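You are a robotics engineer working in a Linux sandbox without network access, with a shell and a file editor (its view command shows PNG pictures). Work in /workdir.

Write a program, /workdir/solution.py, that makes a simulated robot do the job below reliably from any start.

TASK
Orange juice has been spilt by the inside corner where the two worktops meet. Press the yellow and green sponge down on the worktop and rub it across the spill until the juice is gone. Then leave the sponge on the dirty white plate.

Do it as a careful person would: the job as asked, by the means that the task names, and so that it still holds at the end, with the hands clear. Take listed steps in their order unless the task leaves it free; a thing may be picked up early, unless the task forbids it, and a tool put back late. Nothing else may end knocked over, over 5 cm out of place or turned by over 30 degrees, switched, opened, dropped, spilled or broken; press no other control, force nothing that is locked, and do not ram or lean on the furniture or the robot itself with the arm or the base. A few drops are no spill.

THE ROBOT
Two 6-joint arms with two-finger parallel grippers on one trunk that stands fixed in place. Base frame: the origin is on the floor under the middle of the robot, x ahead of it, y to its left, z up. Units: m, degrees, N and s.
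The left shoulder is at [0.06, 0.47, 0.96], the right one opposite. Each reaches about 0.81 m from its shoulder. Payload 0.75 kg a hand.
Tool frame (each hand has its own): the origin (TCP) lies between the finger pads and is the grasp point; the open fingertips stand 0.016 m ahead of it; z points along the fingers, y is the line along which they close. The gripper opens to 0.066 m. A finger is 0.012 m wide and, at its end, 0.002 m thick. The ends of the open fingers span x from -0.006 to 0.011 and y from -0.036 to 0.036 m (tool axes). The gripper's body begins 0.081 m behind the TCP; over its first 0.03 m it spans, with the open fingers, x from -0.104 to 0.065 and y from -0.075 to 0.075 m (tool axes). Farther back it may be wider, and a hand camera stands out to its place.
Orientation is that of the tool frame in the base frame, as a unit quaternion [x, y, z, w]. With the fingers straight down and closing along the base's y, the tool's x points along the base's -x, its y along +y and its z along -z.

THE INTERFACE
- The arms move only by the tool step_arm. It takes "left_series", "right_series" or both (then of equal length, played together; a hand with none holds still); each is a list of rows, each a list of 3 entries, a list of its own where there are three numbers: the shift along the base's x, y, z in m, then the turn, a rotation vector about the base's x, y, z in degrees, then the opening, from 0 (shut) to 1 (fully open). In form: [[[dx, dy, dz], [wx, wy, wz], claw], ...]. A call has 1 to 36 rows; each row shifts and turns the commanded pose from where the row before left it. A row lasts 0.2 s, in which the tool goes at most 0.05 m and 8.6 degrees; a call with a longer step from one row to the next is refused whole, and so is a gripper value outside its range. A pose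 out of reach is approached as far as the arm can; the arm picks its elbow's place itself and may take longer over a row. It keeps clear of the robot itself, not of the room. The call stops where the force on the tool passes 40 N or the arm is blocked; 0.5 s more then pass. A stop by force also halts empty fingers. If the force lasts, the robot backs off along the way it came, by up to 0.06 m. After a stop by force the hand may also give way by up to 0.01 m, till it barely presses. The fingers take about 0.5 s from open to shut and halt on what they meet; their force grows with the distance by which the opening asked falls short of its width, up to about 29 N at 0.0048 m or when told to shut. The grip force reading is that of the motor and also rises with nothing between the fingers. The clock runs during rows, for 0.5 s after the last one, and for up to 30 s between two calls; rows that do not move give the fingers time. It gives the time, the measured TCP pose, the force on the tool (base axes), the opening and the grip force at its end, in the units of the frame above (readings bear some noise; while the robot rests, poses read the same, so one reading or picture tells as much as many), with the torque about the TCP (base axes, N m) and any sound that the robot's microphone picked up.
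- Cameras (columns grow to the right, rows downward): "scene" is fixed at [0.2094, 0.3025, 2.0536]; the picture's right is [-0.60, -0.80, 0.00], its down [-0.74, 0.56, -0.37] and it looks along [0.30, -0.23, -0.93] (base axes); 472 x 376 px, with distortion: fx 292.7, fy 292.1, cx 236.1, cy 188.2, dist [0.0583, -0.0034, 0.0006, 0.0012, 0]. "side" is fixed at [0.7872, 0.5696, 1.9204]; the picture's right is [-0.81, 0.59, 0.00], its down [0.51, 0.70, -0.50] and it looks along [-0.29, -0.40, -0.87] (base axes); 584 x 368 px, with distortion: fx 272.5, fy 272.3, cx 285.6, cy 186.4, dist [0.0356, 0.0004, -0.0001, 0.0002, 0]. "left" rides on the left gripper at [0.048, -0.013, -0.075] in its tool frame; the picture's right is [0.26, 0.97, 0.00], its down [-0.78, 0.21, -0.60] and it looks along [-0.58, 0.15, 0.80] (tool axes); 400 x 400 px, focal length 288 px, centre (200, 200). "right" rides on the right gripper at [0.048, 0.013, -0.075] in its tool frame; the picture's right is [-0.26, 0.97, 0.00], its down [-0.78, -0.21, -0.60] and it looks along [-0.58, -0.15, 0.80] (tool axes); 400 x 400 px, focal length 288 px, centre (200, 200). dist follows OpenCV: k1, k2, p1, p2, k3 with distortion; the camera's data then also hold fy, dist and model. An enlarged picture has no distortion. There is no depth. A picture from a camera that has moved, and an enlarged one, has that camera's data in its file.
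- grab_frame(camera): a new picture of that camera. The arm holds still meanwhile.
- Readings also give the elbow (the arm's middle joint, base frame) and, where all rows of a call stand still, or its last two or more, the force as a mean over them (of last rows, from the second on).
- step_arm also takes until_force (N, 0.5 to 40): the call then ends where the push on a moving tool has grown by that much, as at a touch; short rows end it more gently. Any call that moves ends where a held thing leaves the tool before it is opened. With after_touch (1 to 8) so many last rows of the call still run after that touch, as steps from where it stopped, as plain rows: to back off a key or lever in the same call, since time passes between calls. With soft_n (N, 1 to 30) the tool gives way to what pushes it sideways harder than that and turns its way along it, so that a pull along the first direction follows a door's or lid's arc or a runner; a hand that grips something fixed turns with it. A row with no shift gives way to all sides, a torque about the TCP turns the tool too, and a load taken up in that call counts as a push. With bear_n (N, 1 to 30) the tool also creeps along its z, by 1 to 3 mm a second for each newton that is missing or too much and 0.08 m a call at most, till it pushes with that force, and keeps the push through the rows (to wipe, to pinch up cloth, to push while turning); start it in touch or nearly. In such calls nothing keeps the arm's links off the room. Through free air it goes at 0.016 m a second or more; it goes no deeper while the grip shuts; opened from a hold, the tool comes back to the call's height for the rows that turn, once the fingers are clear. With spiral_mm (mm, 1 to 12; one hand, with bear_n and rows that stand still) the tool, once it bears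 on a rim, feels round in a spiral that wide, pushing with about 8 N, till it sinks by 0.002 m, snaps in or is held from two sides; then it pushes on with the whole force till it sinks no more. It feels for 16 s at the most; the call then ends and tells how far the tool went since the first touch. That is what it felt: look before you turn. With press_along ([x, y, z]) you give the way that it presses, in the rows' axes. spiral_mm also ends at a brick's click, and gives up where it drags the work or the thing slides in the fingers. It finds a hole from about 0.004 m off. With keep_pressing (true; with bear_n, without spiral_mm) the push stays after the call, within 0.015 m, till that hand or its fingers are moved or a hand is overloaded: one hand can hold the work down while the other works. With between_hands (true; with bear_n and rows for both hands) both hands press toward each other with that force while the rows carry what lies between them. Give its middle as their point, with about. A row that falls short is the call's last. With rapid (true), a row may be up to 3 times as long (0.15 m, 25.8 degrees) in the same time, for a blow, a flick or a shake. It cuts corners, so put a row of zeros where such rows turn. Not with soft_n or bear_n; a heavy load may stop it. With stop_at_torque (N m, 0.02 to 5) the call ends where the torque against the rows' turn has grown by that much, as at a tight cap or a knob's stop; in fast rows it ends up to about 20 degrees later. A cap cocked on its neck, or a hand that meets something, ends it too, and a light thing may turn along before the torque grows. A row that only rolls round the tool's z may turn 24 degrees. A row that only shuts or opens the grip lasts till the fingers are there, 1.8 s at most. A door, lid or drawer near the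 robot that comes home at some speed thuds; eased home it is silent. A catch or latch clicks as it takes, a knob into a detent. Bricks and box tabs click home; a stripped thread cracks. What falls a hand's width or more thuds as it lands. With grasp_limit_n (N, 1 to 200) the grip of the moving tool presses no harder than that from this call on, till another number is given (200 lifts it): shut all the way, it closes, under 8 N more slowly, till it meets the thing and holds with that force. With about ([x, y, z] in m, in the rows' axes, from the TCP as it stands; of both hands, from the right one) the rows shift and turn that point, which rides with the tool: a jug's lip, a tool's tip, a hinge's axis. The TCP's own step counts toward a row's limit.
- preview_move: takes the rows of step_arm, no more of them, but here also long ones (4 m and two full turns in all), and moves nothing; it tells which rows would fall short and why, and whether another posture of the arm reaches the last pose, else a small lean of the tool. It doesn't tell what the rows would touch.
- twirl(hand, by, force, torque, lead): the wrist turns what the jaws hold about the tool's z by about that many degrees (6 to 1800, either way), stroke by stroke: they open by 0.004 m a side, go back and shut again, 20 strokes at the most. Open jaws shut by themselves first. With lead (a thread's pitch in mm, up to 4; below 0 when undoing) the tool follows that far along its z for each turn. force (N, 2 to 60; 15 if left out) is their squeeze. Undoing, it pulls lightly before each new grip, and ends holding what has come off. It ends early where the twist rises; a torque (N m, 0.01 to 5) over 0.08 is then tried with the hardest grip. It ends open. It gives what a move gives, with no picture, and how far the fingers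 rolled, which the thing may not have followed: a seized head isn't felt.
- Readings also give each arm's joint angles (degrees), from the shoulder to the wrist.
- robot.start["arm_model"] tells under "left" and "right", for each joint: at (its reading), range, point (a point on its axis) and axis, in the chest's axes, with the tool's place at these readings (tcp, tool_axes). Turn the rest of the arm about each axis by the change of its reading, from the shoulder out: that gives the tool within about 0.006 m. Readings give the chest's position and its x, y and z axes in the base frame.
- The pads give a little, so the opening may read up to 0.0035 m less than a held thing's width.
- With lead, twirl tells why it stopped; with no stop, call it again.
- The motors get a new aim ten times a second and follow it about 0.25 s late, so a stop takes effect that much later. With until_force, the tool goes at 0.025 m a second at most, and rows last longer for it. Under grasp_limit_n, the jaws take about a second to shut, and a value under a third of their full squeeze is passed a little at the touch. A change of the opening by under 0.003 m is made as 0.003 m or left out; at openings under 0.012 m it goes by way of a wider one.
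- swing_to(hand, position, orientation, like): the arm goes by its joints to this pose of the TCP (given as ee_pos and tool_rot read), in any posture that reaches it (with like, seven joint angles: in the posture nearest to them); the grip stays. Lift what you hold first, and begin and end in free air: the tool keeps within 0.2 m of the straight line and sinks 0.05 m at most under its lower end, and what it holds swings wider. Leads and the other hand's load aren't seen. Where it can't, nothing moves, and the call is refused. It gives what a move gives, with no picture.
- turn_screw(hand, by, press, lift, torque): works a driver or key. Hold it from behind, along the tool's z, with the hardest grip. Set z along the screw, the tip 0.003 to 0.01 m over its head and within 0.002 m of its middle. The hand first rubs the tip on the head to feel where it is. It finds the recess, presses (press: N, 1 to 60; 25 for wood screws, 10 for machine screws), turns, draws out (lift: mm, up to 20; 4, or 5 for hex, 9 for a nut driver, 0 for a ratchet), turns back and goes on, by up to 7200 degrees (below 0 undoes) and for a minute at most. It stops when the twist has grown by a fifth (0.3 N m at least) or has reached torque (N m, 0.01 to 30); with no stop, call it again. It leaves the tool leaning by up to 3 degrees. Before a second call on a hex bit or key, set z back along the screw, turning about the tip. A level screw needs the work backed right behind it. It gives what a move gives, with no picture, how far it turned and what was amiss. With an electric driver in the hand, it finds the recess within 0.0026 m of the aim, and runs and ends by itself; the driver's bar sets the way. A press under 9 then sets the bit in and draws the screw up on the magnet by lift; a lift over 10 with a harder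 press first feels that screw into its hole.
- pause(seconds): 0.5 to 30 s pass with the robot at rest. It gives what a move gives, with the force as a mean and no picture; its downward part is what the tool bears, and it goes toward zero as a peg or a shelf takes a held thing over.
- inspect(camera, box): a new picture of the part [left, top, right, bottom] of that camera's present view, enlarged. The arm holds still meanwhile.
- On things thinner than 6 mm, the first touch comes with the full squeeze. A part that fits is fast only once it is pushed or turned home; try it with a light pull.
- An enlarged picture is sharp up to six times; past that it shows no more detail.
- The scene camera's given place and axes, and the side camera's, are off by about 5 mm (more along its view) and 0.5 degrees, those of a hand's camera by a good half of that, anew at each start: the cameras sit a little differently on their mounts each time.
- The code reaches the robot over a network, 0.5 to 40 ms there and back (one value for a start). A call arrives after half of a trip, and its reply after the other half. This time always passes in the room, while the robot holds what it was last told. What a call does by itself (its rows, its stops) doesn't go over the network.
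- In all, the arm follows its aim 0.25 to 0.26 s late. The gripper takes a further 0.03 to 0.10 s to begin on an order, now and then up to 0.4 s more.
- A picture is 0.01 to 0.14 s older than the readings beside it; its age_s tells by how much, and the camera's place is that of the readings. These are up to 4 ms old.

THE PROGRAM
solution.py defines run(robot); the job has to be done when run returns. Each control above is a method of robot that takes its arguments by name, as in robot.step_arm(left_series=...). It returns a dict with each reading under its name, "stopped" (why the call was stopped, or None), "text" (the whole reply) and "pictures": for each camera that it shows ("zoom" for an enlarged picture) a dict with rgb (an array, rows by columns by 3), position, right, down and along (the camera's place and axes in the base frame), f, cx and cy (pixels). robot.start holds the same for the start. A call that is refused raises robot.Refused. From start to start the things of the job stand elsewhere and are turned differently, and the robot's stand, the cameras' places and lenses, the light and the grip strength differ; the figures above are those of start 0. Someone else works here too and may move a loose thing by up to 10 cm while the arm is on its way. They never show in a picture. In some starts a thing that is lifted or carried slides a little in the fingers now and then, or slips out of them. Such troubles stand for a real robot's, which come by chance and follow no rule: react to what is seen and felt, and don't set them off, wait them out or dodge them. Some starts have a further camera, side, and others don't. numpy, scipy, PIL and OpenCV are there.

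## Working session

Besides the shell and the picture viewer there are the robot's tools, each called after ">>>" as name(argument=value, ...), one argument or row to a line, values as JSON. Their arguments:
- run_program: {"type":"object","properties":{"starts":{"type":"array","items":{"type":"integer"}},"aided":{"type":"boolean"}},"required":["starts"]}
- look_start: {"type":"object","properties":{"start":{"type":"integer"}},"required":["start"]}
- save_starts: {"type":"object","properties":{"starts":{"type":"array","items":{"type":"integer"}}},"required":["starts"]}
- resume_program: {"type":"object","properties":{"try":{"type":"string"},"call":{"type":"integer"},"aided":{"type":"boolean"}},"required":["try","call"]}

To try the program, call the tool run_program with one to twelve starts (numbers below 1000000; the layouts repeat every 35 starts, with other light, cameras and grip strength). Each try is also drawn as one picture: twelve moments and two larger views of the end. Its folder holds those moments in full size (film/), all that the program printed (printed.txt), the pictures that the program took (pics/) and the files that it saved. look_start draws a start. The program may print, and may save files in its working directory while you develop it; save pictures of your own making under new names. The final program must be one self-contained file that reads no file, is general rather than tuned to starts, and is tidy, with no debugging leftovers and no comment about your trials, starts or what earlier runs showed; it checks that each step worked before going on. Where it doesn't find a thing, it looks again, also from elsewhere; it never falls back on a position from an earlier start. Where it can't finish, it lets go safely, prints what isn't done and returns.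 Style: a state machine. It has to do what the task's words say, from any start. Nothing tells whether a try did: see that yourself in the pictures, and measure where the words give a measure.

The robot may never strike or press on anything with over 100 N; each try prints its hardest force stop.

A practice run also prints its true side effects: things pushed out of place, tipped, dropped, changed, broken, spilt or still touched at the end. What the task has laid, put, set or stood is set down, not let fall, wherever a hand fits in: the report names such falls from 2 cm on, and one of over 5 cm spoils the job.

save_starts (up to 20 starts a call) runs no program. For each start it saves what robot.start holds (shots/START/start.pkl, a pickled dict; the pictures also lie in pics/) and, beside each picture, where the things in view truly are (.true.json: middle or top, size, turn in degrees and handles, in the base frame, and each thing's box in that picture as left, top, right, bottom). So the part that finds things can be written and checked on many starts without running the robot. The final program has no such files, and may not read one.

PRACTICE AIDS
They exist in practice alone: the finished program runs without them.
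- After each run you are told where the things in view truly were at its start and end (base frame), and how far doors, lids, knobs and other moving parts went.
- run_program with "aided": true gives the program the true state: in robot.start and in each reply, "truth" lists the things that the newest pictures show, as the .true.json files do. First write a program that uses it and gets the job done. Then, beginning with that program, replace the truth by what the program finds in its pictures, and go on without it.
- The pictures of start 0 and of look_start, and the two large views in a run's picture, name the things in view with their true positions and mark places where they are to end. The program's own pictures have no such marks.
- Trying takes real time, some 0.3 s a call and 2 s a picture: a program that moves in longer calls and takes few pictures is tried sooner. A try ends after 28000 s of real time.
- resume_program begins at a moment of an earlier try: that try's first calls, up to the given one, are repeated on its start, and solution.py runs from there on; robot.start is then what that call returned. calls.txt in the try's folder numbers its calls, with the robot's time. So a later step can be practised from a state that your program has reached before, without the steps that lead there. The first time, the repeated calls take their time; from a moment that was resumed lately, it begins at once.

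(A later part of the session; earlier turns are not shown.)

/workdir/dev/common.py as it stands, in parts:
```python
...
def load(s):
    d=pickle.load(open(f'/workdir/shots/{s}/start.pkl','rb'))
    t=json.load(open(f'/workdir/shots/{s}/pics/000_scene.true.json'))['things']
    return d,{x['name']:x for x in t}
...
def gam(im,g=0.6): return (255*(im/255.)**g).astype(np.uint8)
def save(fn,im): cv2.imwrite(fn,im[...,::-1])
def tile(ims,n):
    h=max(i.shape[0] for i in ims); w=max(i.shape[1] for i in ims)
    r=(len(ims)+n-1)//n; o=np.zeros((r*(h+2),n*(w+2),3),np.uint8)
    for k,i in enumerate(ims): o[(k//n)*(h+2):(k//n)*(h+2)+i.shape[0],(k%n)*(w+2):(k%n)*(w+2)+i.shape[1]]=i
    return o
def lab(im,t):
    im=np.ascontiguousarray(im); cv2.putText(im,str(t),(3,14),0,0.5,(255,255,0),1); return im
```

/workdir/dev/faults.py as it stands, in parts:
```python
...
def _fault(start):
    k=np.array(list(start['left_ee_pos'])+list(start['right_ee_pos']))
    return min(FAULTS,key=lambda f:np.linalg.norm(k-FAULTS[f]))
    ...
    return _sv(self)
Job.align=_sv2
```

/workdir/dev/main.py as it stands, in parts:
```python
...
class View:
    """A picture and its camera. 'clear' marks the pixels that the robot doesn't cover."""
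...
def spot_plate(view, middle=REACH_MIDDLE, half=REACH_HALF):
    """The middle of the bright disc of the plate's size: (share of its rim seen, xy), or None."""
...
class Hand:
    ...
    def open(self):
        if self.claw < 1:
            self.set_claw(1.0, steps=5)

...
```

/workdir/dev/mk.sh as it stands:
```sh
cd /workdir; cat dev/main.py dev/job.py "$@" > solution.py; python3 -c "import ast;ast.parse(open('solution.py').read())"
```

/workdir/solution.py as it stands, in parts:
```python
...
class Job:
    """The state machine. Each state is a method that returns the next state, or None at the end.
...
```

>>> run_program(
  starts=[1001,2017,3033,4049,5065,6081,7097,8113,9129,10145,11161,12177],
)

```text
start 1001: the program ran to its end; ended at 153 s after 102 calls; force stops 0; side effects: none; picture: runs/026_start1001/film.png
truly, at the start (base frame, m): scouring sponge middle [0.47, -0.41, 0.916]; side plate middle [0.433, -0.249, 0.91], turned 83.0 degrees; dish rack middle [0.654, 0.132, 0.943], turned -90.0 degrees; waste knob middle [0.449, 0.451, 0.91], turned to 70.0 degrees (shut 0.0, open 70.0); toaster middle [0.682, -0.395, 0.993], turned -90.0 degrees
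truly, at the end (base frame, m): scouring sponge middle [0.429, -0.243, 0.922]; side plate middle [0.433, -0.249, 0.91], turned 83.0 degrees; tea towel middle [0.02, -0.908, 0.902], its own corners [[-0.147, -0.794, 0.901], [-0.145, -0.799, 0.902], [-0.138, -0.798, 0.904], [-0.134, -0.798, 0.906]], 26% lying open; waste knob middle [0.449, 0.451, 0.91], turned to 70.0 degrees (shut 0.0, open 70.0)
truly, parts that move: waste knob turns from 0 (shut) to 70 (open) degrees: 70 at the start, 70 to 70 on the way, 70 at the end; browning dial turns from 0 (shut) to 240 (open) degrees: 60 at the start, 60 to 60 on the way, 60 at the end; toaster lever slides from 0 (shut) to 56 (open) mm: -0 at the start, -0 to -0 on the way, -0 at the end; right pan cupboard door turns from 0 (shut) to 88 (open) degrees: 0 at the start, 0 to 0 on the way, 0 at the end
Done: the juice is gone and the sponge lies on the plate.

start 2017: the program ran to its end; ended at 153 s after 102 calls; force stops 0; side effects: none; picture: runs/026_start2017/film.png
truly, at the start (base frame, m): scouring sponge middle [0.42, -0.46, 0.916]; side plate middle [0.397, -0.281, 0.91], turned -177.0 degrees; dish rack middle [0.604, 0.082, 0.943], turned -90.0 degrees; waste knob middle [0.399, 0.401, 0.91], turned to 70.0 degrees (shut 0.0, open 70.0); toaster middle [0.632, -0.445, 0.993], turned -90.0 degrees
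truly, at the end (base frame, m): scouring sponge middle [0.389, -0.287, 0.922]; side plate middle [0.397, -0.281, 0.91], turned -177.0 degrees; waste knob middle [0.399, 0.401, 0.91], turned to 70.0 degrees (shut 0.0, open 70.0); tea towel middle [-0.03, -0.958, 0.902], its own corners [[-0.197, -0.844, 0.901], [-0.195, -0.849, 0.902], [-0.188, -0.848, 0.904], [-0.184, -0.848, 0.906]], 26% lying open
truly, parts that move: waste knob turns from 0 (shut) to 70 (open) degrees: 70 at the start, 70 to 70 on the way, 70 at the end; toaster lever slides from 0 (shut) to 56 (open) mm: -0 at the start, -0 to -0 on the way, -0 at the end; browning dial turns from 0 (shut) to 240 (open) degrees: 60 at the start, 60 to 60 on the way, 60 at the end; right pan cupboard door turns from 0 (shut) to 88 (open) degrees: 0 at the start, 0 to 0 on the way, 0 at the end
Done: the juice is gone and the sponge lies on the plate.

start 3033: the program ran to its end; ended at 171 s after 104 calls; force stops 0; side effects: none; picture: runs/026_start3033/film.png
truly, at the start (base frame, m): scouring sponge middle [0.42, -0.41, 0.916]; side plate middle [0.421, -0.26, 0.91], turned 89.0 degrees; dish rack middle [0.604, 0.132, 0.943], turned -90.0 degrees; toaster middle [0.632, -0.395, 0.993], turned -90.0 degrees; waste knob middle [0.399, 0.451, 0.91], turned to 70.0 degrees (shut 0.0, open 70.0); toaster lever middle [0.632, -0.446, 1.011], slid to -0.0 (shut 0.0, open 0.056)
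truly, at the end (base frame, m): scouring sponge middle [0.41, -0.26, 0.922]; side plate middle [0.421, -0.26, 0.91], turned 89.0 degrees; waste knob middle [0.399, 0.451, 0.91], turned to 70.0 degrees (shut 0.0, open 70.0); tea towel middle [-0.03, -0.908, 0.902], its own corners [[-0.197, -0.794, 0.901], [-0.195, -0.799, 0.902], [-0.188, -0.798, 0.904], [-0.184, -0.798, 0.906]], 26% lying open
truly, parts that move: waste knob turns from 0 (shut) to 70 (open) degrees: 70 at the start, 70 to 70 on the way, 70 at the end; toaster lever slides from 0 (shut) to 56 (open) mm: -0 at the start, -0 to -0 on the way, -0 at the end; browning dial turns from 0 (shut) to 240 (open) degrees: 60 at the start, 60 to 60 on the way, 60 at the end; right pan cupboard door turns from 0 (shut) to 88 (open) degrees: 0 at the start, 0 to 0 on the way, 0 at the end
Done: the juice is gone and the sponge lies on the plate.

start 4049: the program ran to its end; ended at 162 s after 103 calls; force stops 0; side effects: none; picture: runs/026_start4049/film.png
truly, at the start (base frame, m): scouring sponge middle [0.47, -0.41, 0.916]; side plate middle [0.479, -0.254, 0.91], turned -98.0 degrees; dish rack middle [0.654, 0.132, 0.943], turned -90.0 degrees
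truly, at the end (base frame, m): scouring sponge middle [0.479, -0.256, 0.922]; side plate middle [0.479, -0.254, 0.91], turned -99.0 degrees; tea towel middle [0.02, -0.908, 0.902], its own corners [[-0.147, -0.794, 0.901], [-0.145, -0.799, 0.902], [-0.138, -0.798, 0.904], [-0.134, -0.798, 0.906]], 26% lying open; waste knob middle [0.449, 0.451, 0.91], turned to 70.0 degrees (shut 0.0, open 70.0)
truly, parts that move: waste knob turns from 0 (shut) to 70 (open) degrees: 70 at the start, 70 to 70 on the way, 70 at the end; toaster lever slides from 0 (shut) to 56 (open) mm: -0 at the start, -0 to -0 on the way, -0 at the end; browning dial turns from 0 (shut) to 240 (open) degrees: 60 at the start, 60 to 60 on the way, 60 at the end; right pan cupboard door turns from 0 (shut) to 88 (open) degrees: 0 at the start, 0 to 0 on the way, 0 at the end
Done: the juice is gone and the sponge lies on the plate.

start 5065: the program ran to its end; ended at 166 s after 105 calls; force stops 0; side effects: none; picture: runs/026_start5065/film.png
truly, at the start (base frame, m): scouring sponge middle [0.47, -0.46, 0.916]; side plate middle [0.457, -0.298, 0.91], turned -4.0 degrees; dish rack middle [0.654, 0.081, 0.943], turned -90.0 degrees; toaster middle [0.682, -0.445, 0.993], turned -90.0 degrees; waste knob middle [0.449, 0.401, 0.91], turned to 70.0 degrees (shut 0.0, open 70.0); toaster lever middle [0.682, -0.497, 1.011], slid to -0.0 (shut 0.0, open 0.056)
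truly, at the end (base frame, m): scouring sponge middle [0.499, -0.296, 0.922]; side plate middle [0.507, -0.284, 0.91], turned -2.0 degrees; waste knob middle [0.449, 0.401, 0.91], turned to 70.0 degrees (shut 0.0, open 70.0); tea towel middle [0.02, -0.958, 0.902], its own corners [[-0.147, -0.844, 0.901], [-0.145, -0.849, 0.902], [-0.139, -0.848, 0.904], [-0.134, -0.848, 0.906]], 26% lying open
truly, parts that move: waste knob turns from 0 (shut) to 70 (open) degrees: 70 at the start, 70 to 70 on the way, 70 at the end; toaster lever slides from 0 (shut) to 56 (open) mm: -0 at the start, -0 to -0 on the way, -0 at the end; browning dial turns from 0 (shut) to 240 (open) degrees: 60 at the start, 60 to 60 on the way, 60 at the end; right pan cupboard door turns from 0 (shut) to 88 (open) degrees: 0 at the start, 0 to 0 on the way, 0 at the end
Done: the juice is gone and the sponge lies on the plate.

start 6081: the program ran to its end; ended at 175 s after 104 calls; force stops 0; side effects: none; picture: runs/026_start6081/film.png
truly, at the start (base frame, m): scouring sponge middle [0.47, -0.41, 0.916]; side plate middle [0.448, -0.19, 0.91], turned -79.0 degrees; dish rack middle [0.654, 0.132, 0.943], turned -90.0 degrees; waste knob middle [0.449, 0.451, 0.91], turned to 70.0 degrees (shut 0.0, open 70.0)
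truly, at the end (base frame, m): scouring sponge middle [0.443, -0.178, 0.922]; side plate middle [0.448, -0.19, 0.91], turned -79.0 degrees; tea towel middle [0.02, -0.908, 0.902], its own corners [[-0.147, -0.794, 0.901], [-0.145, -0.799, 0.902], [-0.138, -0.798, 0.904], [-0.134, -0.798, 0.906]], 26% lying open; waste knob middle [0.449, 0.451, 0.91], turned to 70.0 degrees (shut 0.0, open 70.0)
truly, parts that move: waste knob turns from 0 (shut) to 70 (open) degrees: 70 at the start, 70 to 70 on the way, 70 at the end; toaster lever slides from 0 (shut) to 56 (open) mm: -0 at the start, -0 to -0 on the way, -0 at the end; browning dial turns from 0 (shut) to 240 (open) degrees: 60 at the start, 60 to 60 on the way, 60 at the end; right pan cupboard door turns from 0 (shut) to 88 (open) degrees: 0 at the start, 0 to 0 on the way, 0 at the end
Done: the juice is gone and the sponge lies on the plate.

start 7097: the program ran to its end; ended at 150 s after 102 calls; force stops 0; side effects: none; picture: runs/026_start7097/film.png
truly, at the start (base frame, m): scouring sponge middle [0.42, -0.46, 0.916]; side plate middle [0.438, -0.317, 0.91], turned -180.0 degrees; dish rack middle [0.604, 0.081, 0.943], turned -90.0 degrees; toaster middle [0.632, -0.445, 0.993], turned -90.0 degrees; toaster lever middle [0.632, -0.497, 1.011], slid to -0.0 (shut 0.0, open 0.056); waste knob middle [0.399, 0.401, 0.91], turned to 70.0 degrees (shut 0.0, open 70.0)
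truly, at the end (base frame, m): scouring sponge middle [0.426, -0.321, 0.922]; side plate middle [0.438, -0.317, 0.91], turned -180.0 degrees; waste knob middle [0.399, 0.401, 0.91], turned to 70.0 degrees (shut 0.0, open 70.0); tea towel middle [-0.03, -0.958, 0.902], its own corners [[-0.197, -0.844, 0.901], [-0.195, -0.849, 0.902], [-0.189, -0.848, 0.904], [-0.184, -0.848, 0.906]], 26% lying open
truly, parts that move: toaster lever slides from 0 (shut) to 56 (open) mm: -0 at the start, -0 to -0 on the way, -0 at the end; waste knob turns from 0 (shut) to 70 (open) degrees: 70 at the start, 70 to 70 on the way, 70 at the end; browning dial turns from 0 (shut) to 240 (open) degrees: 60 at the start, 60 to 60 on the way, 60 at the end; right pan cupboard door turns from 0 (shut) to 88 (open) degrees: 0 at the start, 0 to 0 on the way, 0 at the end
Done: the juice is gone and the sponge lies on the plate.

start 8113: the program ran to its end; ended at 157 s after 100 calls; force stops 0; side effects: none; picture: runs/026_start8113/film.png
truly, at the start (base frame, m): scouring sponge middle [0.47, -0.41, 0.916]; side plate middle [0.457, -0.203, 0.91], turned -114.0 degrees; dish rack middle [0.654, 0.132, 0.943], turned -90.0 degrees; waste knob middle [0.449, 0.451, 0.91], turned to 70.0 degrees (shut 0.0, open 70.0); toaster middle [0.682, -0.395, 0.993], turned -90.0 degrees
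truly, at the end (base frame, m): scouring sponge middle [0.49, -0.163, 0.922]; side plate middle [0.492, -0.182, 0.91], turned -115.0 degrees; tea towel middle [0.02, -0.908, 0.902], its own corners [[-0.147, -0.794, 0.901], [-0.145, -0.799, 0.902], [-0.138, -0.798, 0.904], [-0.134, -0.798, 0.906]], 26% lying open; waste knob middle [0.449, 0.451, 0.91], turned to 70.0 degrees (shut 0.0, open 70.0)
truly, parts that move: waste knob turns from 0 (shut) to 70 (open) degrees: 70 at the start, 70 to 70 on the way, 70 at the end; toaster lever slides from 0 (shut) to 56 (open) mm: -0 at the start, -0 to -0 on the way, -0 at the end; browning dial turns from 0 (shut) to 240 (open) degrees: 60 at the start, 60 to 60 on the way, 60 at the end; right pan cupboard door turns from 0 (shut) to 88 (open) degrees: 0 at the start, 0 to 0 on the way, 0 at the end
Done: the juice is gone and the sponge lies on the plate.

start 9129: the program ran to its end; ended at 156 s after 108 calls; force stops 0; side effects: none; picture: runs/026_start9129/film.png
truly, at the start (base frame, m): scouring sponge middle [0.47, -0.41, 0.916]; side plate middle [0.453, -0.178, 0.91], turned -82.0 degrees; dish rack middle [0.654, 0.132, 0.943], turned -90.0 degrees; waste knob middle [0.449, 0.451, 0.91], turned to 70.0 degrees (shut 0.0, open 70.0); toaster middle [0.682, -0.395, 0.993], turned -90.0 degrees
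truly, at the end (base frame, m): scouring sponge middle [0.451, -0.192, 0.922]; side plate middle [0.453, -0.178, 0.91], turned -82.0 degrees; tea towel middle [0.02, -0.908, 0.902], its own corners [[-0.147, -0.794, 0.901], [-0.145, -0.799, 0.902], [-0.138, -0.798, 0.904], [-0.134, -0.798, 0.906]], 26% lying open; waste knob middle [0.449, 0.451, 0.91], turned to 70.0 degrees (shut 0.0, open 70.0)
truly, parts that move: waste knob turns from 0 (shut) to 70 (open) degrees: 70 at the start, 70 to 70 on the way, 70 at the end; browning dial turns from 0 (shut) to 240 (open) degrees: 60 at the start, 60 to 60 on the way, 60 at the end; toaster lever slides from 0 (shut) to 56 (open) mm: -0 at the start, -0 to -0 on the way, -0 at the end; right pan cupboard door turns from 0 (shut) to 88 (open) degrees: 0 at the start, 0 to 0 on the way, 0 at the end
Done: the juice is gone and the sponge lies on the plate.

start 10145: the program ran to its end; ended at 163 s after 103 calls; force stops 0; side effects: none; picture: runs/026_start10145/film.png
truly, at the start (base frame, m): scouring sponge middle [0.42, -0.41, 0.916]; side plate middle [0.392, -0.148, 0.91], turned 84.0 degrees; toaster middle [0.632, -0.395, 0.993], turned -90.0 degrees; dish rack middle [0.604, 0.132, 0.943], turned -90.0 degrees; toaster lever middle [0.632, -0.446, 1.011], slid to -0.0 (shut 0.0, open 0.056); waste knob middle [0.399, 0.451, 0.91], turned to 70.0 degrees (shut 0.0, open 70.0)
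truly, at the end (base frame, m): scouring sponge middle [0.436, -0.239, 0.922]; side plate middle [0.434, -0.237, 0.91], turned 83.0 degrees; waste knob middle [0.399, 0.451, 0.91], turned to 70.0 degrees (shut 0.0, open 70.0); tea towel middle [-0.03, -0.908, 0.902], its own corners [[-0.197, -0.794, 0.901], [-0.195, -0.799, 0.902], [-0.188, -0.798, 0.904], [-0.184, -0.798, 0.906]], 26% lying open; dish rack middle [0.604, 0.132, 0.943], turned -90.0 degrees
truly, parts that move: toaster lever slides from 0 (shut) to 56 (open) mm: -0 at the start, -0 to -0 on the way, -0 at the end; waste knob turns from 0 (shut) to 70 (open) degrees: 70 at the start, 70 to 70 on the way, 70 at the end; browning dial turns from 0 (shut) to 240 (open) degrees: 60 at the start, 60 to 60 on the way, 60 at the end; right pan cupboard door turns from 0 (shut) to 88 (open) degrees: 0 at the start, 0 to 0 on the way, 0 at the end
Done: the juice is gone and the sponge lies on the plate.

start 11161: the program ran to its end; ended at 172 s after 105 calls; force stops 0; side effects: none; picture: runs/026_start11161/film.png
truly, at the start (base frame, m): scouring sponge middle [0.42, -0.41, 0.916]; side plate middle [0.381, -0.166, 0.91], turned 14.0 degrees; dish rack middle [0.604, 0.132, 0.943], turned -90.0 degrees; waste knob middle [0.399, 0.451, 0.91], turned to 70.0 degrees (shut 0.0, open 70.0)
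truly, at the end (base frame, m): scouring sponge middle [0.382, -0.185, 0.922]; side plate middle [0.381, -0.166, 0.91], turned 14.0 degrees; waste knob middle [0.399, 0.451, 0.91], turned to 70.0 degrees (shut 0.0, open 70.0); tea towel middle [-0.03, -0.908, 0.902], its own corners [[-0.197, -0.794, 0.901], [-0.195, -0.799, 0.902], [-0.188, -0.798, 0.904], [-0.184, -0.798, 0.906]], 26% lying open
truly, parts that move: waste knob turns from 0 (shut) to 70 (open) degrees: 70 at the start, 70 to 70 on the way, 70 at the end; browning dial turns from 0 (shut) to 240 (open) degrees: 60 at the start, 60 to 60 on the way, 60 at the end; toaster lever slides from 0 (shut) to 56 (open) mm: -0 at the start, -0 to -0 on the way, -0 at the end; right pan cupboard door turns from 0 (shut) to 88 (open) degrees: 0 at the start, 0 to 0 on the way, 0 at the end
Done: the juice is gone and the sponge lies on the plate.

start 12177: the program ran to its end; ended at 166 s after 107 calls; force stops 0; side effects: none; picture: runs/026_start12177/film.png
truly, at the start (base frame, m): scouring sponge middle [0.47, -0.41, 0.916]; side plate middle [0.449, -0.158, 0.91], turned 166.0 degrees; dish rack middle [0.654, 0.132, 0.943], turned -90.0 degrees; waste knob middle [0.449, 0.451, 0.91], turned to 70.0 degrees (shut 0.0, open 70.0); toaster middle [0.682, -0.395, 0.993], turned -90.0 degrees
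truly, at the end (base frame, m): scouring sponge middle [0.471, -0.207, 0.922]; side plate middle [0.473, -0.217, 0.91], turned 158.0 degrees; tea towel middle [0.02, -0.908, 0.902], its own corners [[-0.147, -0.794, 0.901], [-0.145, -0.799, 0.902], [-0.138, -0.798, 0.904], [-0.134, -0.798, 0.906]], 26% lying open; waste knob middle [0.449, 0.451, 0.91], turned to 70.0 degrees (shut 0.0, open 70.0)
truly, parts that move: waste knob turns from 0 (shut) to 70 (open) degrees: 70 at the start, 70 to 70 on the way, 70 at the end; toaster lever slides from 0 (shut) to 56 (open) mm: -0 at the start, -0 to -0 on the way, -0 at the end; browning dial turns from 0 (shut) to 240 (open) degrees: 60 at the start, 60 to 60 on the way, 60 at the end; right pan cupboard door turns from 0 (shut) to 88 (open) degrees: 0 at the start, 0 to 0 on the way, 0 at the end
Done: the juice is gone and the sponge lies on the plate.
```

```bash
cd /workdir; cat > dev/sheet2.py <<'E'
import sys,glob; sys.path.insert(0,'/workdir/dev')
from common import *
import main as M
def pic(f):
    p=json.load(open(f[:-4]+'.json')); p['rgb']=cv2.imread(f)[...,::-1].copy(); return p
out=[]
for r in sorted(glob.glob('/workdir/runs/'+sys.argv[2]),key=lambda x:int(x.split('start')[-1])):
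    F=sorted(glob.glob(r+'/pics/*_right.png'))[1:]; P=[pic(f) for f in F]
    after=P[-2]; before=min(P[:5],key=lambda p:np.linalg.norm(np.array(p['position'])-after['position']))
    out.append(np.vstack([lab(gam(cv2.resize(p['rgb'][:300,50:350],(200,200),interpolation=cv2.INTER_AREA)),r.split('_')[-1]) for p in (before,after,P[-1])]))
    tr=[]; T={int(l.split()[0]):l.split()[1] for l in open(r+'/calls.txt') if l[0].isdigit()}
    for f in sorted(glob.glob(r+'/pics/*_scene.png'))[1:]:
        s=M.spot_plate(M.View(pic(f)))
        if s is not None and (not tr or np.linalg.norm(s[1]-tr[-1][1])>0.015): tr.append((f.split('/')[-1][:3],s[1]))
    if len(tr)>1: print(r.split('_')[-1],[(a,b.round(3).tolist()) for a,b in tr])
save('/workdir/dev/a.png',tile(out,int(sys.argv[1])))
E
python3 dev/sheet2.py 6 '026_start*'; cat runs/026_start12177/printed.txt; ls runs/026_start12177/film runs/026_start12177/pics | grep png | tr '\n' ' '
```

```text
start5065 [('004', [0.452, -0.302]), ('039', [0.503, -0.288])]
start8113 [('004', [0.445, -0.192]), ('043', [0.48, -0.17])]
start10145 [('004', [0.388, -0.15]), ('040', [0.43, -0.237])]
start12177 [('004', [0.443, -0.152]), ('046', [0.465, -0.212])]
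Done: the juice is gone and the sponge lies on the plate.
00_0s.png 01_6s.png 02_23s.png 03_34s.png 04_45s.png 05_61s.png 06_78s.png 07_97s.png 08_121s.png 09_137s.png 10_153s.png 11_166s.png 000_left.png 000_right.png 000_scene.png 000_side.png 004_scene.png 005_side.png 006_zoom.png 007_zoom.png 009_right.png 014_right.png 019_right.png 023_right.png 029_right.png 031_right.png 033_right.png 036_right.png 040_right.png 046_scene.png 047_side.png 065_zoom.png 066_zoom.png 067_scene.png 068_side.png 081_zoom.png 082_zoom.png 083_scene.png 084_side.png 100_zoom.png 101_zoom.png 102_scene.png 103_side.png 108_scene.png 109_side.png 117_right.png 121_right.png 122_scene.png 123_side.png 125_right.png 
```

View /workdir/dev/a.png

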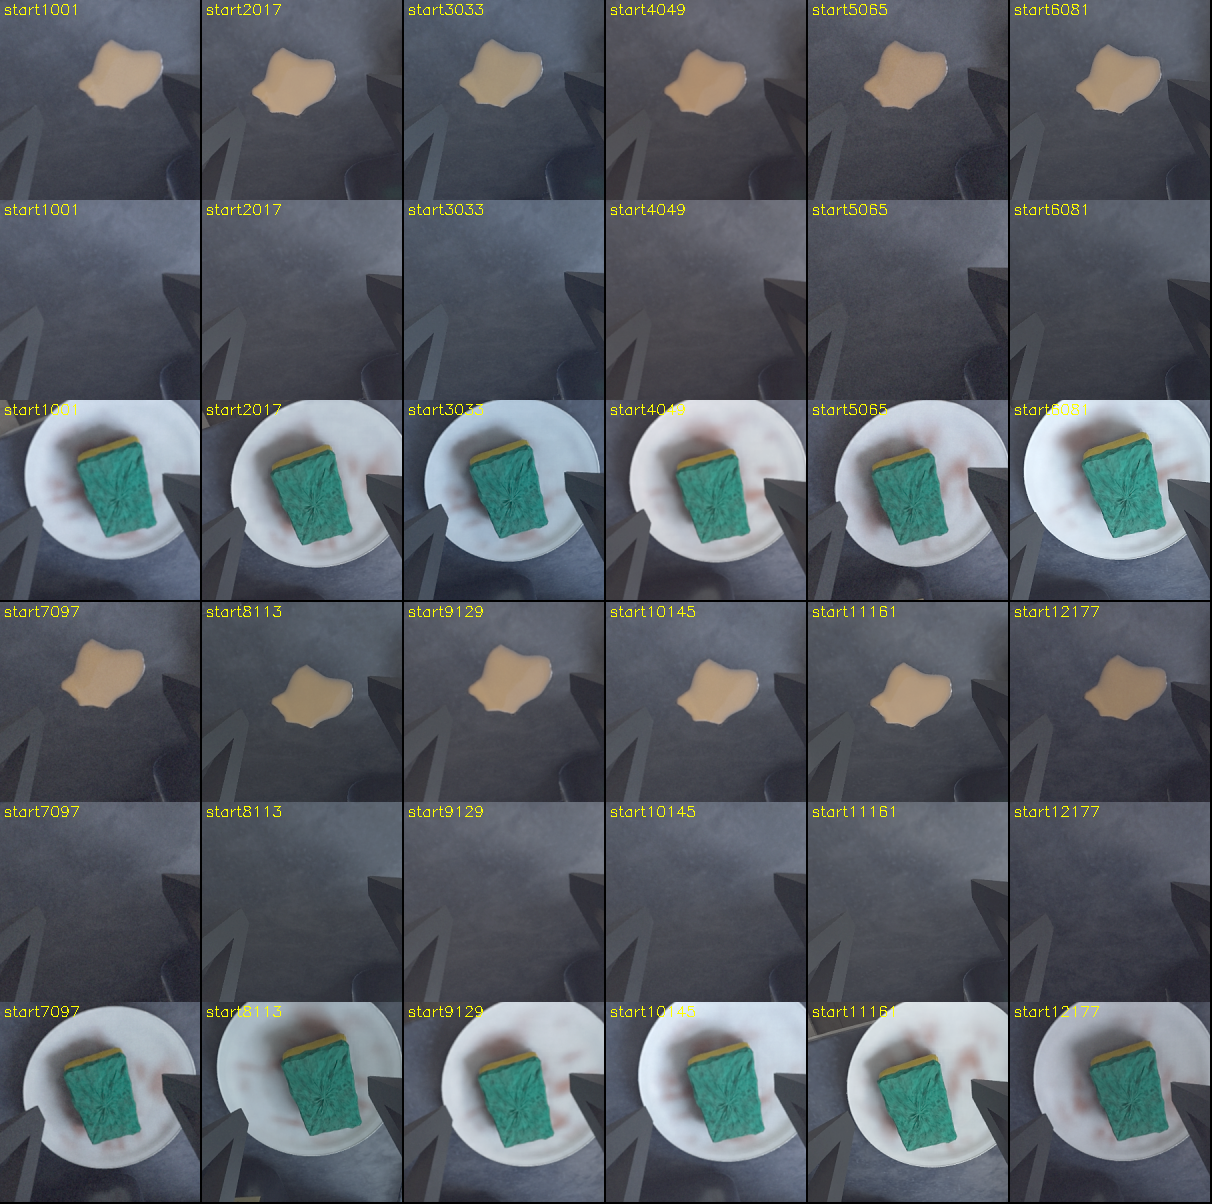

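```bash
cd /workdir; python3 - <<'E'
import sys,glob; sys.path.insert(0,'/workdir/dev')
from common import *
out=[]
for s in (5065,8113,10145,12177):
    r=f'runs/026_start{s}'
    for f in sorted(glob.glob(r+'/film/*.png'))[1:3]:
        im=cv2.imread(f)[...,::-1]; h,w=im.shape[:2]
        out.append(lab(gam(cv2.resize(im[int(.1*h):int(.65*h),int(.45*w):int(.95*w)],(290,255))),f'{s} '+f.split('_')[-1][:-4]))
    print(s,[ (f.split('/')[-1][:3],np.round(json.load(open(f))['position'],2).tolist()) for f in sorted(glob.glob(r+'/pics/*_right.json'))[1:6]], [l.split()[1] for l in open(r+'/calls.txt') if 'grab' in l][2:7])
save('dev/a.png',tile(out,4))
E
```

```text
5065 [('009', [0.34, -0.3, 1.06]), ('013', [0.36, -0.61, 1.13]), ('016', [0.47, -0.56, 1.02]), ('022', [0.32, -0.46, 1.1]), ('025', [0.36, -0.45, 1.05])] ['10.0', '13.5', '18.5', '24.2', '25.6']
8113 [('009', [0.34, -0.18, 1.06]), ('013', [0.37, -0.18, 1.05]), ('016', [0.35, -0.54, 1.13]), ('020', [0.47, -0.48, 1.02]), ('026', [0.31, -0.38, 1.1])] ['10.5', '12.2', '16.1', '21.4', '27.0']
10145 [('009', [0.28, -0.14, 1.06]), ('013', [0.3, -0.56, 1.13]), ('017', [0.42, -0.5, 1.02]), ('023', [0.26, -0.39, 1.1]), ('025', [0.31, -0.39, 1.05])] ['10.5', '14.8', '19.7', '25.2', '26.8']
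12177 [('009', [0.33, -0.15, 1.06]), ('014', [0.36, -0.2, 1.05]), ('019', [0.36, -0.56, 1.13]), ('023', [0.47, -0.49, 1.02]), ('029', [0.31, -0.4, 1.1])] ['10.9', '13.5', '18.4', '23.2', '28.9']
```

View /workdir/dev/a.png

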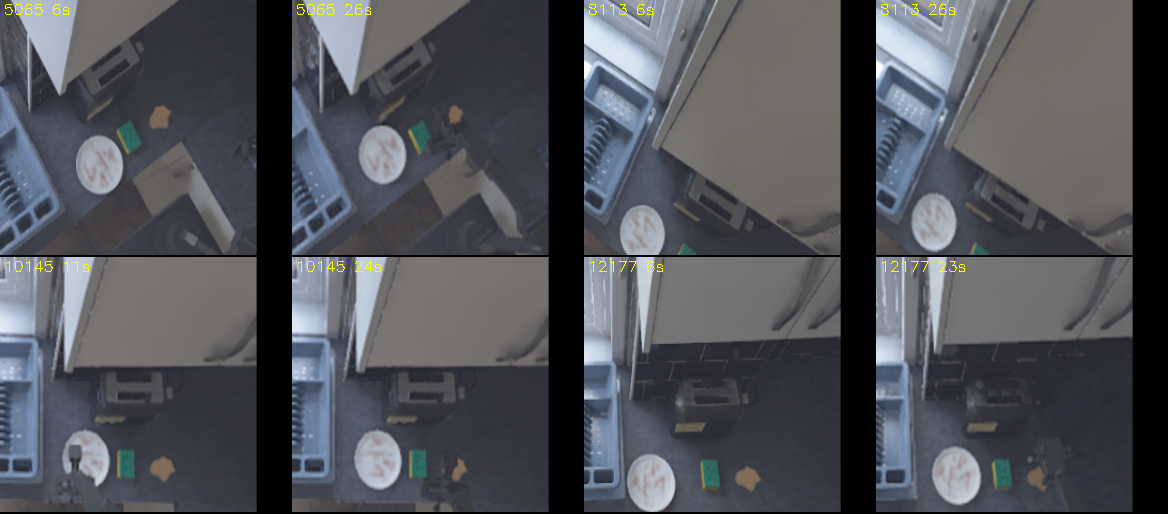

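```bash
cd /workdir; cp solution.py dev/final_026.py; python3 - <<'E'
p='dev/mkfaults.py'; s=open(p).read()
s=s.replace("Job.align=_sv2\n","""Job.align=_sv2
_fp=Job.follow_plate
def _fp2(self):
    _fp(self); f=_fault(self.robot.start)
    if f[:4]=='late' and self.robot.tag=='place' and not getattr(self,'lt',0):
        self.lt=1; a=f[4:].split('_'); self.plate=self.plate+[float(a[0]),float(a[1])]; print('  FAULT stale plate')
        if len(a)>2: self.cameras=['scene']
Job.follow_plate=_fp2
""")
open(p,'w').write(s)
E
python3 dev/mkfaults.py 1=late0_-0.09_n 9=late-0.06_0.06_n 14=late0.03_-0.04_n 20=late-0.04_0_n 26=late-0.02_0.08 31=late0.02_-0.02_n; sh dev/mk.sh dev/hooks.py dev/faults.py
```

```text
(no output)
```

>>> run_program(
  starts=[1,9,14,20,26,31],
  aided=true,
)

```text
start 1: the program ran to its end; ended at 158 s after 101 calls; force stops 0; side effects: none; picture: runs/027_start1/film.png
truly, at the start (base frame, m): scouring sponge middle [0.37, -0.41, 0.916]; side plate middle [0.335, -0.193, 0.91], turned -3.0 degrees; toaster middle [0.582, -0.395, 0.993], turned -90.0 degrees; toaster lever middle [0.582, -0.447, 1.011], slid to -0.0 (shut 0.0, open 0.056); dish rack middle [0.554, 0.131, 0.943], turned -90.0 degrees; browning dial middle [0.582, -0.539, 0.945], turned to 60.0 degrees (shut 0.0, open 240.0); waste knob middle [0.349, 0.451, 0.91], turned to 70.0 degrees (shut 0.0, open 70.0)
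truly, at the end (base frame, m): scouring sponge middle [0.339, -0.202, 0.922]; side plate middle [0.335, -0.193, 0.91], turned -3.0 degrees; waste knob middle [0.349, 0.451, 0.91], turned to 70.0 degrees (shut 0.0, open 70.0); dish rack middle [0.554, 0.131, 0.943], turned -90.0 degrees; tea towel middle [-0.08, -0.908, 0.902], its own corners [[-0.247, -0.794, 0.901], [-0.245, -0.799, 0.902], [-0.239, -0.798, 0.904], [-0.234, -0.798, 0.906]], 26% lying open; browning dial middle [0.582, -0.539, 0.945], turned to 60.0 degrees (shut 0.0, open 240.0)
truly, parts that move: toaster lever slides from 0 (shut) to 56 (open) mm: -0 at the start, -0 to -0 on the way, -0 at the end; browning dial turns from 0 (shut) to 240 (open) degrees: 60 at the start, 60 to 60 on the way, 60 at the end; waste knob turns from 0 (shut) to 70 (open) degrees: 70 at the start, 70 to 70 on the way, 70 at the end; right pan cupboard door turns from 0 (shut) to 88 (open) degrees: 0 at the start, 0 to 0 on the way, 0 at the end

start 9: the program ran to its end; ended at 189 s after 120 calls; force stops 0; side effects: none; picture: runs/027_start9/film.png
truly, at the start (base frame, m): scouring sponge middle [0.47, -0.41, 0.916]; side plate middle [0.442, -0.194, 0.91], turned 28.0 degrees; dish rack middle [0.654, 0.132, 0.943], turned -90.0 degrees; waste knob middle [0.449, 0.451, 0.91], turned to 70.0 degrees (shut 0.0, open 70.0); toaster middle [0.682, -0.395, 0.993], turned -90.0 degrees
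truly, at the end (base frame, m): scouring sponge middle [0.443, -0.174, 0.922]; side plate middle [0.442, -0.194, 0.91], turned 28.0 degrees; tea towel middle [0.02, -0.908, 0.902], its own corners [[-0.147, -0.794, 0.901], [-0.145, -0.799, 0.902], [-0.138, -0.798, 0.904], [-0.134, -0.798, 0.906]], 26% lying open; waste knob middle [0.449, 0.451, 0.91], turned to 70.0 degrees (shut 0.0, open 70.0)
truly, parts that move: waste knob turns from 0 (shut) to 70 (open) degrees: 70 at the start, 70 to 70 on the way, 70 at the end; toaster lever slides from 0 (shut) to 56 (open) mm: -0 at the start, -0 to -0 on the way, -0 at the end; browning dial turns from 0 (shut) to 240 (open) degrees: 60 at the start, 60 to 60 on the way, 60 at the end; right pan cupboard door turns from 0 (shut) to 88 (open) degrees: 0 at the start, 0 to 0 on the way, 0 at the end

start 14: the program ran to its end; ended at 180 s after 114 calls; force stops 0; side effects: none; picture: runs/027_start14/film.png
truly, at the start (base frame, m): scouring sponge middle [0.37, -0.41, 0.916]; side plate middle [0.37, -0.143, 0.91], turned -3.0 degrees; dish rack middle [0.554, 0.132, 0.943], turned -90.0 degrees; waste knob middle [0.349, 0.451, 0.91], turned to 70.0 degrees (shut 0.0, open 70.0); toaster middle [0.582, -0.395, 0.993], turned -90.0 degrees
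truly, at the end (base frame, m): scouring sponge middle [0.362, -0.125, 0.922]; side plate middle [0.37, -0.143, 0.91], turned -3.0 degrees; waste knob middle [0.349, 0.451, 0.91], turned to 70.0 degrees (shut 0.0, open 70.0); tea towel middle [-0.08, -0.908, 0.902], its own corners [[-0.247, -0.794, 0.901], [-0.245, -0.799, 0.902], [-0.238, -0.798, 0.904], [-0.234, -0.798, 0.906]], 26% lying open; dish rack middle [0.554, 0.132, 0.943], turned -90.0 degrees
truly, parts that move: waste knob turns from 0 (shut) to 70 (open) degrees: 70 at the start, 70 to 70 on the way, 70 at the end; toaster lever slides from 0 (shut) to 56 (open) mm: -0 at the start, -0 to -0 on the way, -0 at the end; browning dial turns from 0 (shut) to 240 (open) degrees: 60 at the start, 60 to 60 on the way, 60 at the end

start 20: the program ran to its end; ended at 166 s after 103 calls; force stops 0; side effects: none; picture: runs/027_start20/film.png
truly, at the start (base frame, m): scouring sponge middle [0.42, -0.41, 0.916]; side plate middle [0.41, -0.172, 0.91], turned 106.0 degrees; dish rack middle [0.604, 0.132, 0.943], turned -90.0 degrees; waste knob middle [0.399, 0.451, 0.91], turned to 70.0 degrees (shut 0.0, open 70.0)
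truly, at the end (base frame, m): scouring sponge middle [0.407, -0.178, 0.922]; side plate middle [0.41, -0.172, 0.91], turned 106.0 degrees; waste knob middle [0.399, 0.451, 0.91], turned to 70.0 degrees (shut 0.0, open 70.0); tea towel middle [-0.03, -0.908, 0.902], its own corners [[-0.197, -0.794, 0.901], [-0.195, -0.799, 0.902], [-0.188, -0.798, 0.904], [-0.184, -0.798, 0.906]], 26% lying open
truly, parts that move: waste knob turns from 0 (shut) to 70 (open) degrees: 70 at the start, 70 to 70 on the way, 70 at the end; toaster lever slides from 0 (shut) to 56 (open) mm: -0 at the start, -0 to -0 on the way, -0 at the end; browning dial turns from 0 (shut) to 240 (open) degrees: 60 at the start, 60 to 60 on the way, 60 at the end; right pan cupboard door turns from 0 (shut) to 88 (open) degrees: 0 at the start, 0 to 0 on the way, 0 at the end

start 26: the program ran to its end; ended at 166 s after 107 calls; force stops 0; side effects: none; picture: runs/027_start26/film.png
truly, at the start (base frame, m): scouring sponge middle [0.47, -0.41, 0.916]; side plate middle [0.448, -0.19, 0.91], turned -79.0 degrees; dish rack middle [0.654, 0.132, 0.943], turned -90.0 degrees
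truly, at the end (base frame, m): scouring sponge middle [0.445, -0.183, 0.922]; side plate middle [0.448, -0.19, 0.91], turned -79.0 degrees; tea towel middle [0.02, -0.908, 0.902], its own corners [[-0.147, -0.794, 0.901], [-0.145, -0.799, 0.902], [-0.138, -0.798, 0.904], [-0.134, -0.798, 0.906]], 26% lying open; waste knob middle [0.449, 0.451, 0.91], turned to 70.0 degrees (shut 0.0, open 70.0)
truly, parts that move: waste knob turns from 0 (shut) to 70 (open) degrees: 70 at the start, 70 to 70 on the way, 70 at the end; toaster lever slides from 0 (shut) to 56 (open) mm: -0 at the start, -0 to -0 on the way, -0 at the end; browning dial turns from 0 (shut) to 240 (open) degrees: 60 at the start, 60 to 60 on the way, 60 at the end; right pan cupboard door turns from 0 (shut) to 88 (open) degrees: 0 at the start, 0 to 0 on the way, 0 at the end

start 31: the program ran to its end; ended at 159 s after 105 calls; force stops 0; side effects: none; picture: runs/027_start31/film.png
truly, at the start (base frame, m): scouring sponge middle [0.42, -0.41, 0.916]; side plate middle [0.381, -0.166, 0.91], turned 14.0 degrees; dish rack middle [0.604, 0.131, 0.943], turned -90.0 degrees; toaster middle [0.632, -0.395, 0.993], turned -90.0 degrees; toaster lever middle [0.632, -0.447, 1.011], slid to -0.0 (shut 0.0, open 0.056)
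truly, at the end (base frame, m): scouring sponge middle [0.391, -0.183, 0.922]; side plate middle [0.381, -0.166, 0.91], turned 14.0 degrees; waste knob middle [0.399, 0.451, 0.91], turned to 70.0 degrees (shut 0.0, open 70.0); tea towel middle [-0.03, -0.908, 0.902], its own corners [[-0.197, -0.794, 0.901], [-0.195, -0.799, 0.902], [-0.189, -0.798, 0.904], [-0.184, -0.798, 0.906]], 26% lying open
truly, parts that move: toaster lever slides from 0 (shut) to 56 (open) mm: -0 at the start, -0 to -0 on the way, -0 at the end; waste knob turns from 0 (shut) to 70 (open) degrees: 70 at the start, 70 to 70 on the way, 70 at the end; browning dial turns from 0 (shut) to 240 (open) degrees: 60 at the start, 60 to 60 on the way, 60 at the end; right pan cupboard door turns from 0 (shut) to 88 (open) degrees: 0 at the start, 0 to 0 on the way, 0 at the end
```

```bash
cd /workdir; cp dev/final_026.py solution.py; for d in runs/027_start*; do echo $d $(awk '/== place/{f=1} /== verify/{f=0} f' $d/log.txt | grep -E "spot_plate|FAULT|ROLL" | sed 's/spot_plate//' | tr -s ' ' | tr '\n' ';' | cut -c1-300) $(tail -1 $d/log.txt); done
```

```text
runs/027_start1 0.95 [ 0.3375 -0.195 ]; 0.92 [ 0.3325 -0.19 ]; FAULT stale plate; 0.86 [ 0.3375 -0.1925]; 0.71 [ 0.34 -0.195]; ROLL -1.5; Done: the juice is gone and the sponge lies on the plate.
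runs/027_start14 0.93 [ 0.3675 -0.135 ]; 0.65 [ 0.3625 -0.14 ]; FAULT stale plate; 0.64 [ 0.3675 -0.135 ]; 0.66 [ 0.3675 -0.1375]; ROLL 1.8; Done: the juice is gone and the sponge lies on the plate.
runs/027_start20 0.94 [ 0.4125 -0.1725]; 0.61 [ 0.4075 -0.175 ]; FAULT stale plate; 0.63 [ 0.41 -0.1725]; 0.61 [ 0.41 -0.1725]; ROLL -0.6; Done: the juice is gone and the sponge lies on the plate.
runs/027_start26 0.96 [ 0.45 -0.185]; 0.97 [ 0.445 -0.1875]; FAULT stale plate; 0.54 [ 0.45 -0.185]; 0.57 [ 0.4475 -0.1875]; 0.69 [ 0.45 -0.1825]; 0.83 [ 0.445 -0.1875]; ROLL 1.4; Done: the juice is gone and the sponge lies on the plate.
runs/027_start31 0.97 [ 0.385 -0.1725]; 0.86 [ 0.3825 -0.1725]; FAULT stale plate; 0.55 [ 0.385 -0.1725]; 0.65 [ 0.385 -0.1725]; ROLL -0.4; Done: the juice is gone and the sponge lies on the plate.
runs/027_start9 0.97 [ 0.4375 -0.1825]; 0.77 [ 0.4375 -0.1875]; FAULT stale plate; 0.62 [ 0.44 -0.185]; 0.70 [ 0.4375 -0.1825]; ROLL 1.7; Done: the juice is gone and the sponge lies on the plate.
```

```bash
cd /workdir; sh dev/mk.sh; cmp solution.py runs/026_start1001/solution.py && echo same; grep -n "#" solution.py | grep -v -- "----" | cut -c1-130; python3 -c "print([s%35 for s in (70000,140001,210004,280007,350009,420014,490015,560018,630024,700029)])"
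```

```text
same
16:# The things.
25:# The robot. A finger is given by its outline as the hand camera sees it, in the tool frame.
38:# The way of working.
39:LEAN = 15.0             # keeps the gripper's body away from what stands behind the sponge
41:STANDOFFS = [(0.085, 0.105), (0.04, 0.055), (0.016, 0.036), (0.004, 0.028)]  # behind, above
42:AIM_ASIDE = 0.0008      # the soft arm drifts this far sideways on its way down
43:GRIP_HEIGHT = 0.030     # of the TCP over the sponge's underside: the tips stay off the worktop
45:FIRM_GRIP = 10.0        # N: the sponge's whole width gives more than this at that opening
47:WEDGED_SHARE = 0.37     # of the hand camera's picture: the sponge has come up with the fingers
48:CLEARANCE = 0.018       # under the carried sponge
49:WIPE_HEADING = -90.0    # strokes run along the worktop and along the sponge's length
52:LANE_LIMIT = 0.038      # from the spill's middle: keeps the gripper off the things beside it
54:TRACE_WARMTH = 0.035    # a film of juice looks at least this much warmer than the worktop
56:ON_PLATE = 0.04         # the sponge's middle may lie this far from the plate's
199:    size: np.ndarray    # length, width and height as it lies
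200:    slant: np.ndarray = field(default_factory=lambda: np.zeros(2))  # where it leans on something
243:    whole = blobs(whole | (coloured & (hull > 0)))[0]   # with the shadows that fall on it
457:        self.mount = np.zeros(3)    # error of the camera's place on the gripper
458:        self.tilt = np.zeros(2)     # true tilt of the hand less its reading, about x and y
588:        self.spill_in = {}          # the untouched spill as each camera places it
589:        self.bias = {}              # what to add to each camera's places
590:        self.dirty = None           # the points that are to be wiped next
591:        self.tilt = None            # the hand's tilt error against the sponge
593:        self.hold_height = None     # of the TCP over the underside of the held sponge
595:        self.least_traces = np.inf  # the fewest dirty points seen after a round
596:        self.clean_looks = 0        # rounds in a row after which no juice showed
597:        self.returns_left = 2       # how often the sponge may be fetched back to wipe again
[0, 1, 4, 7, 9, 14, 15, 18, 24, 29]
```

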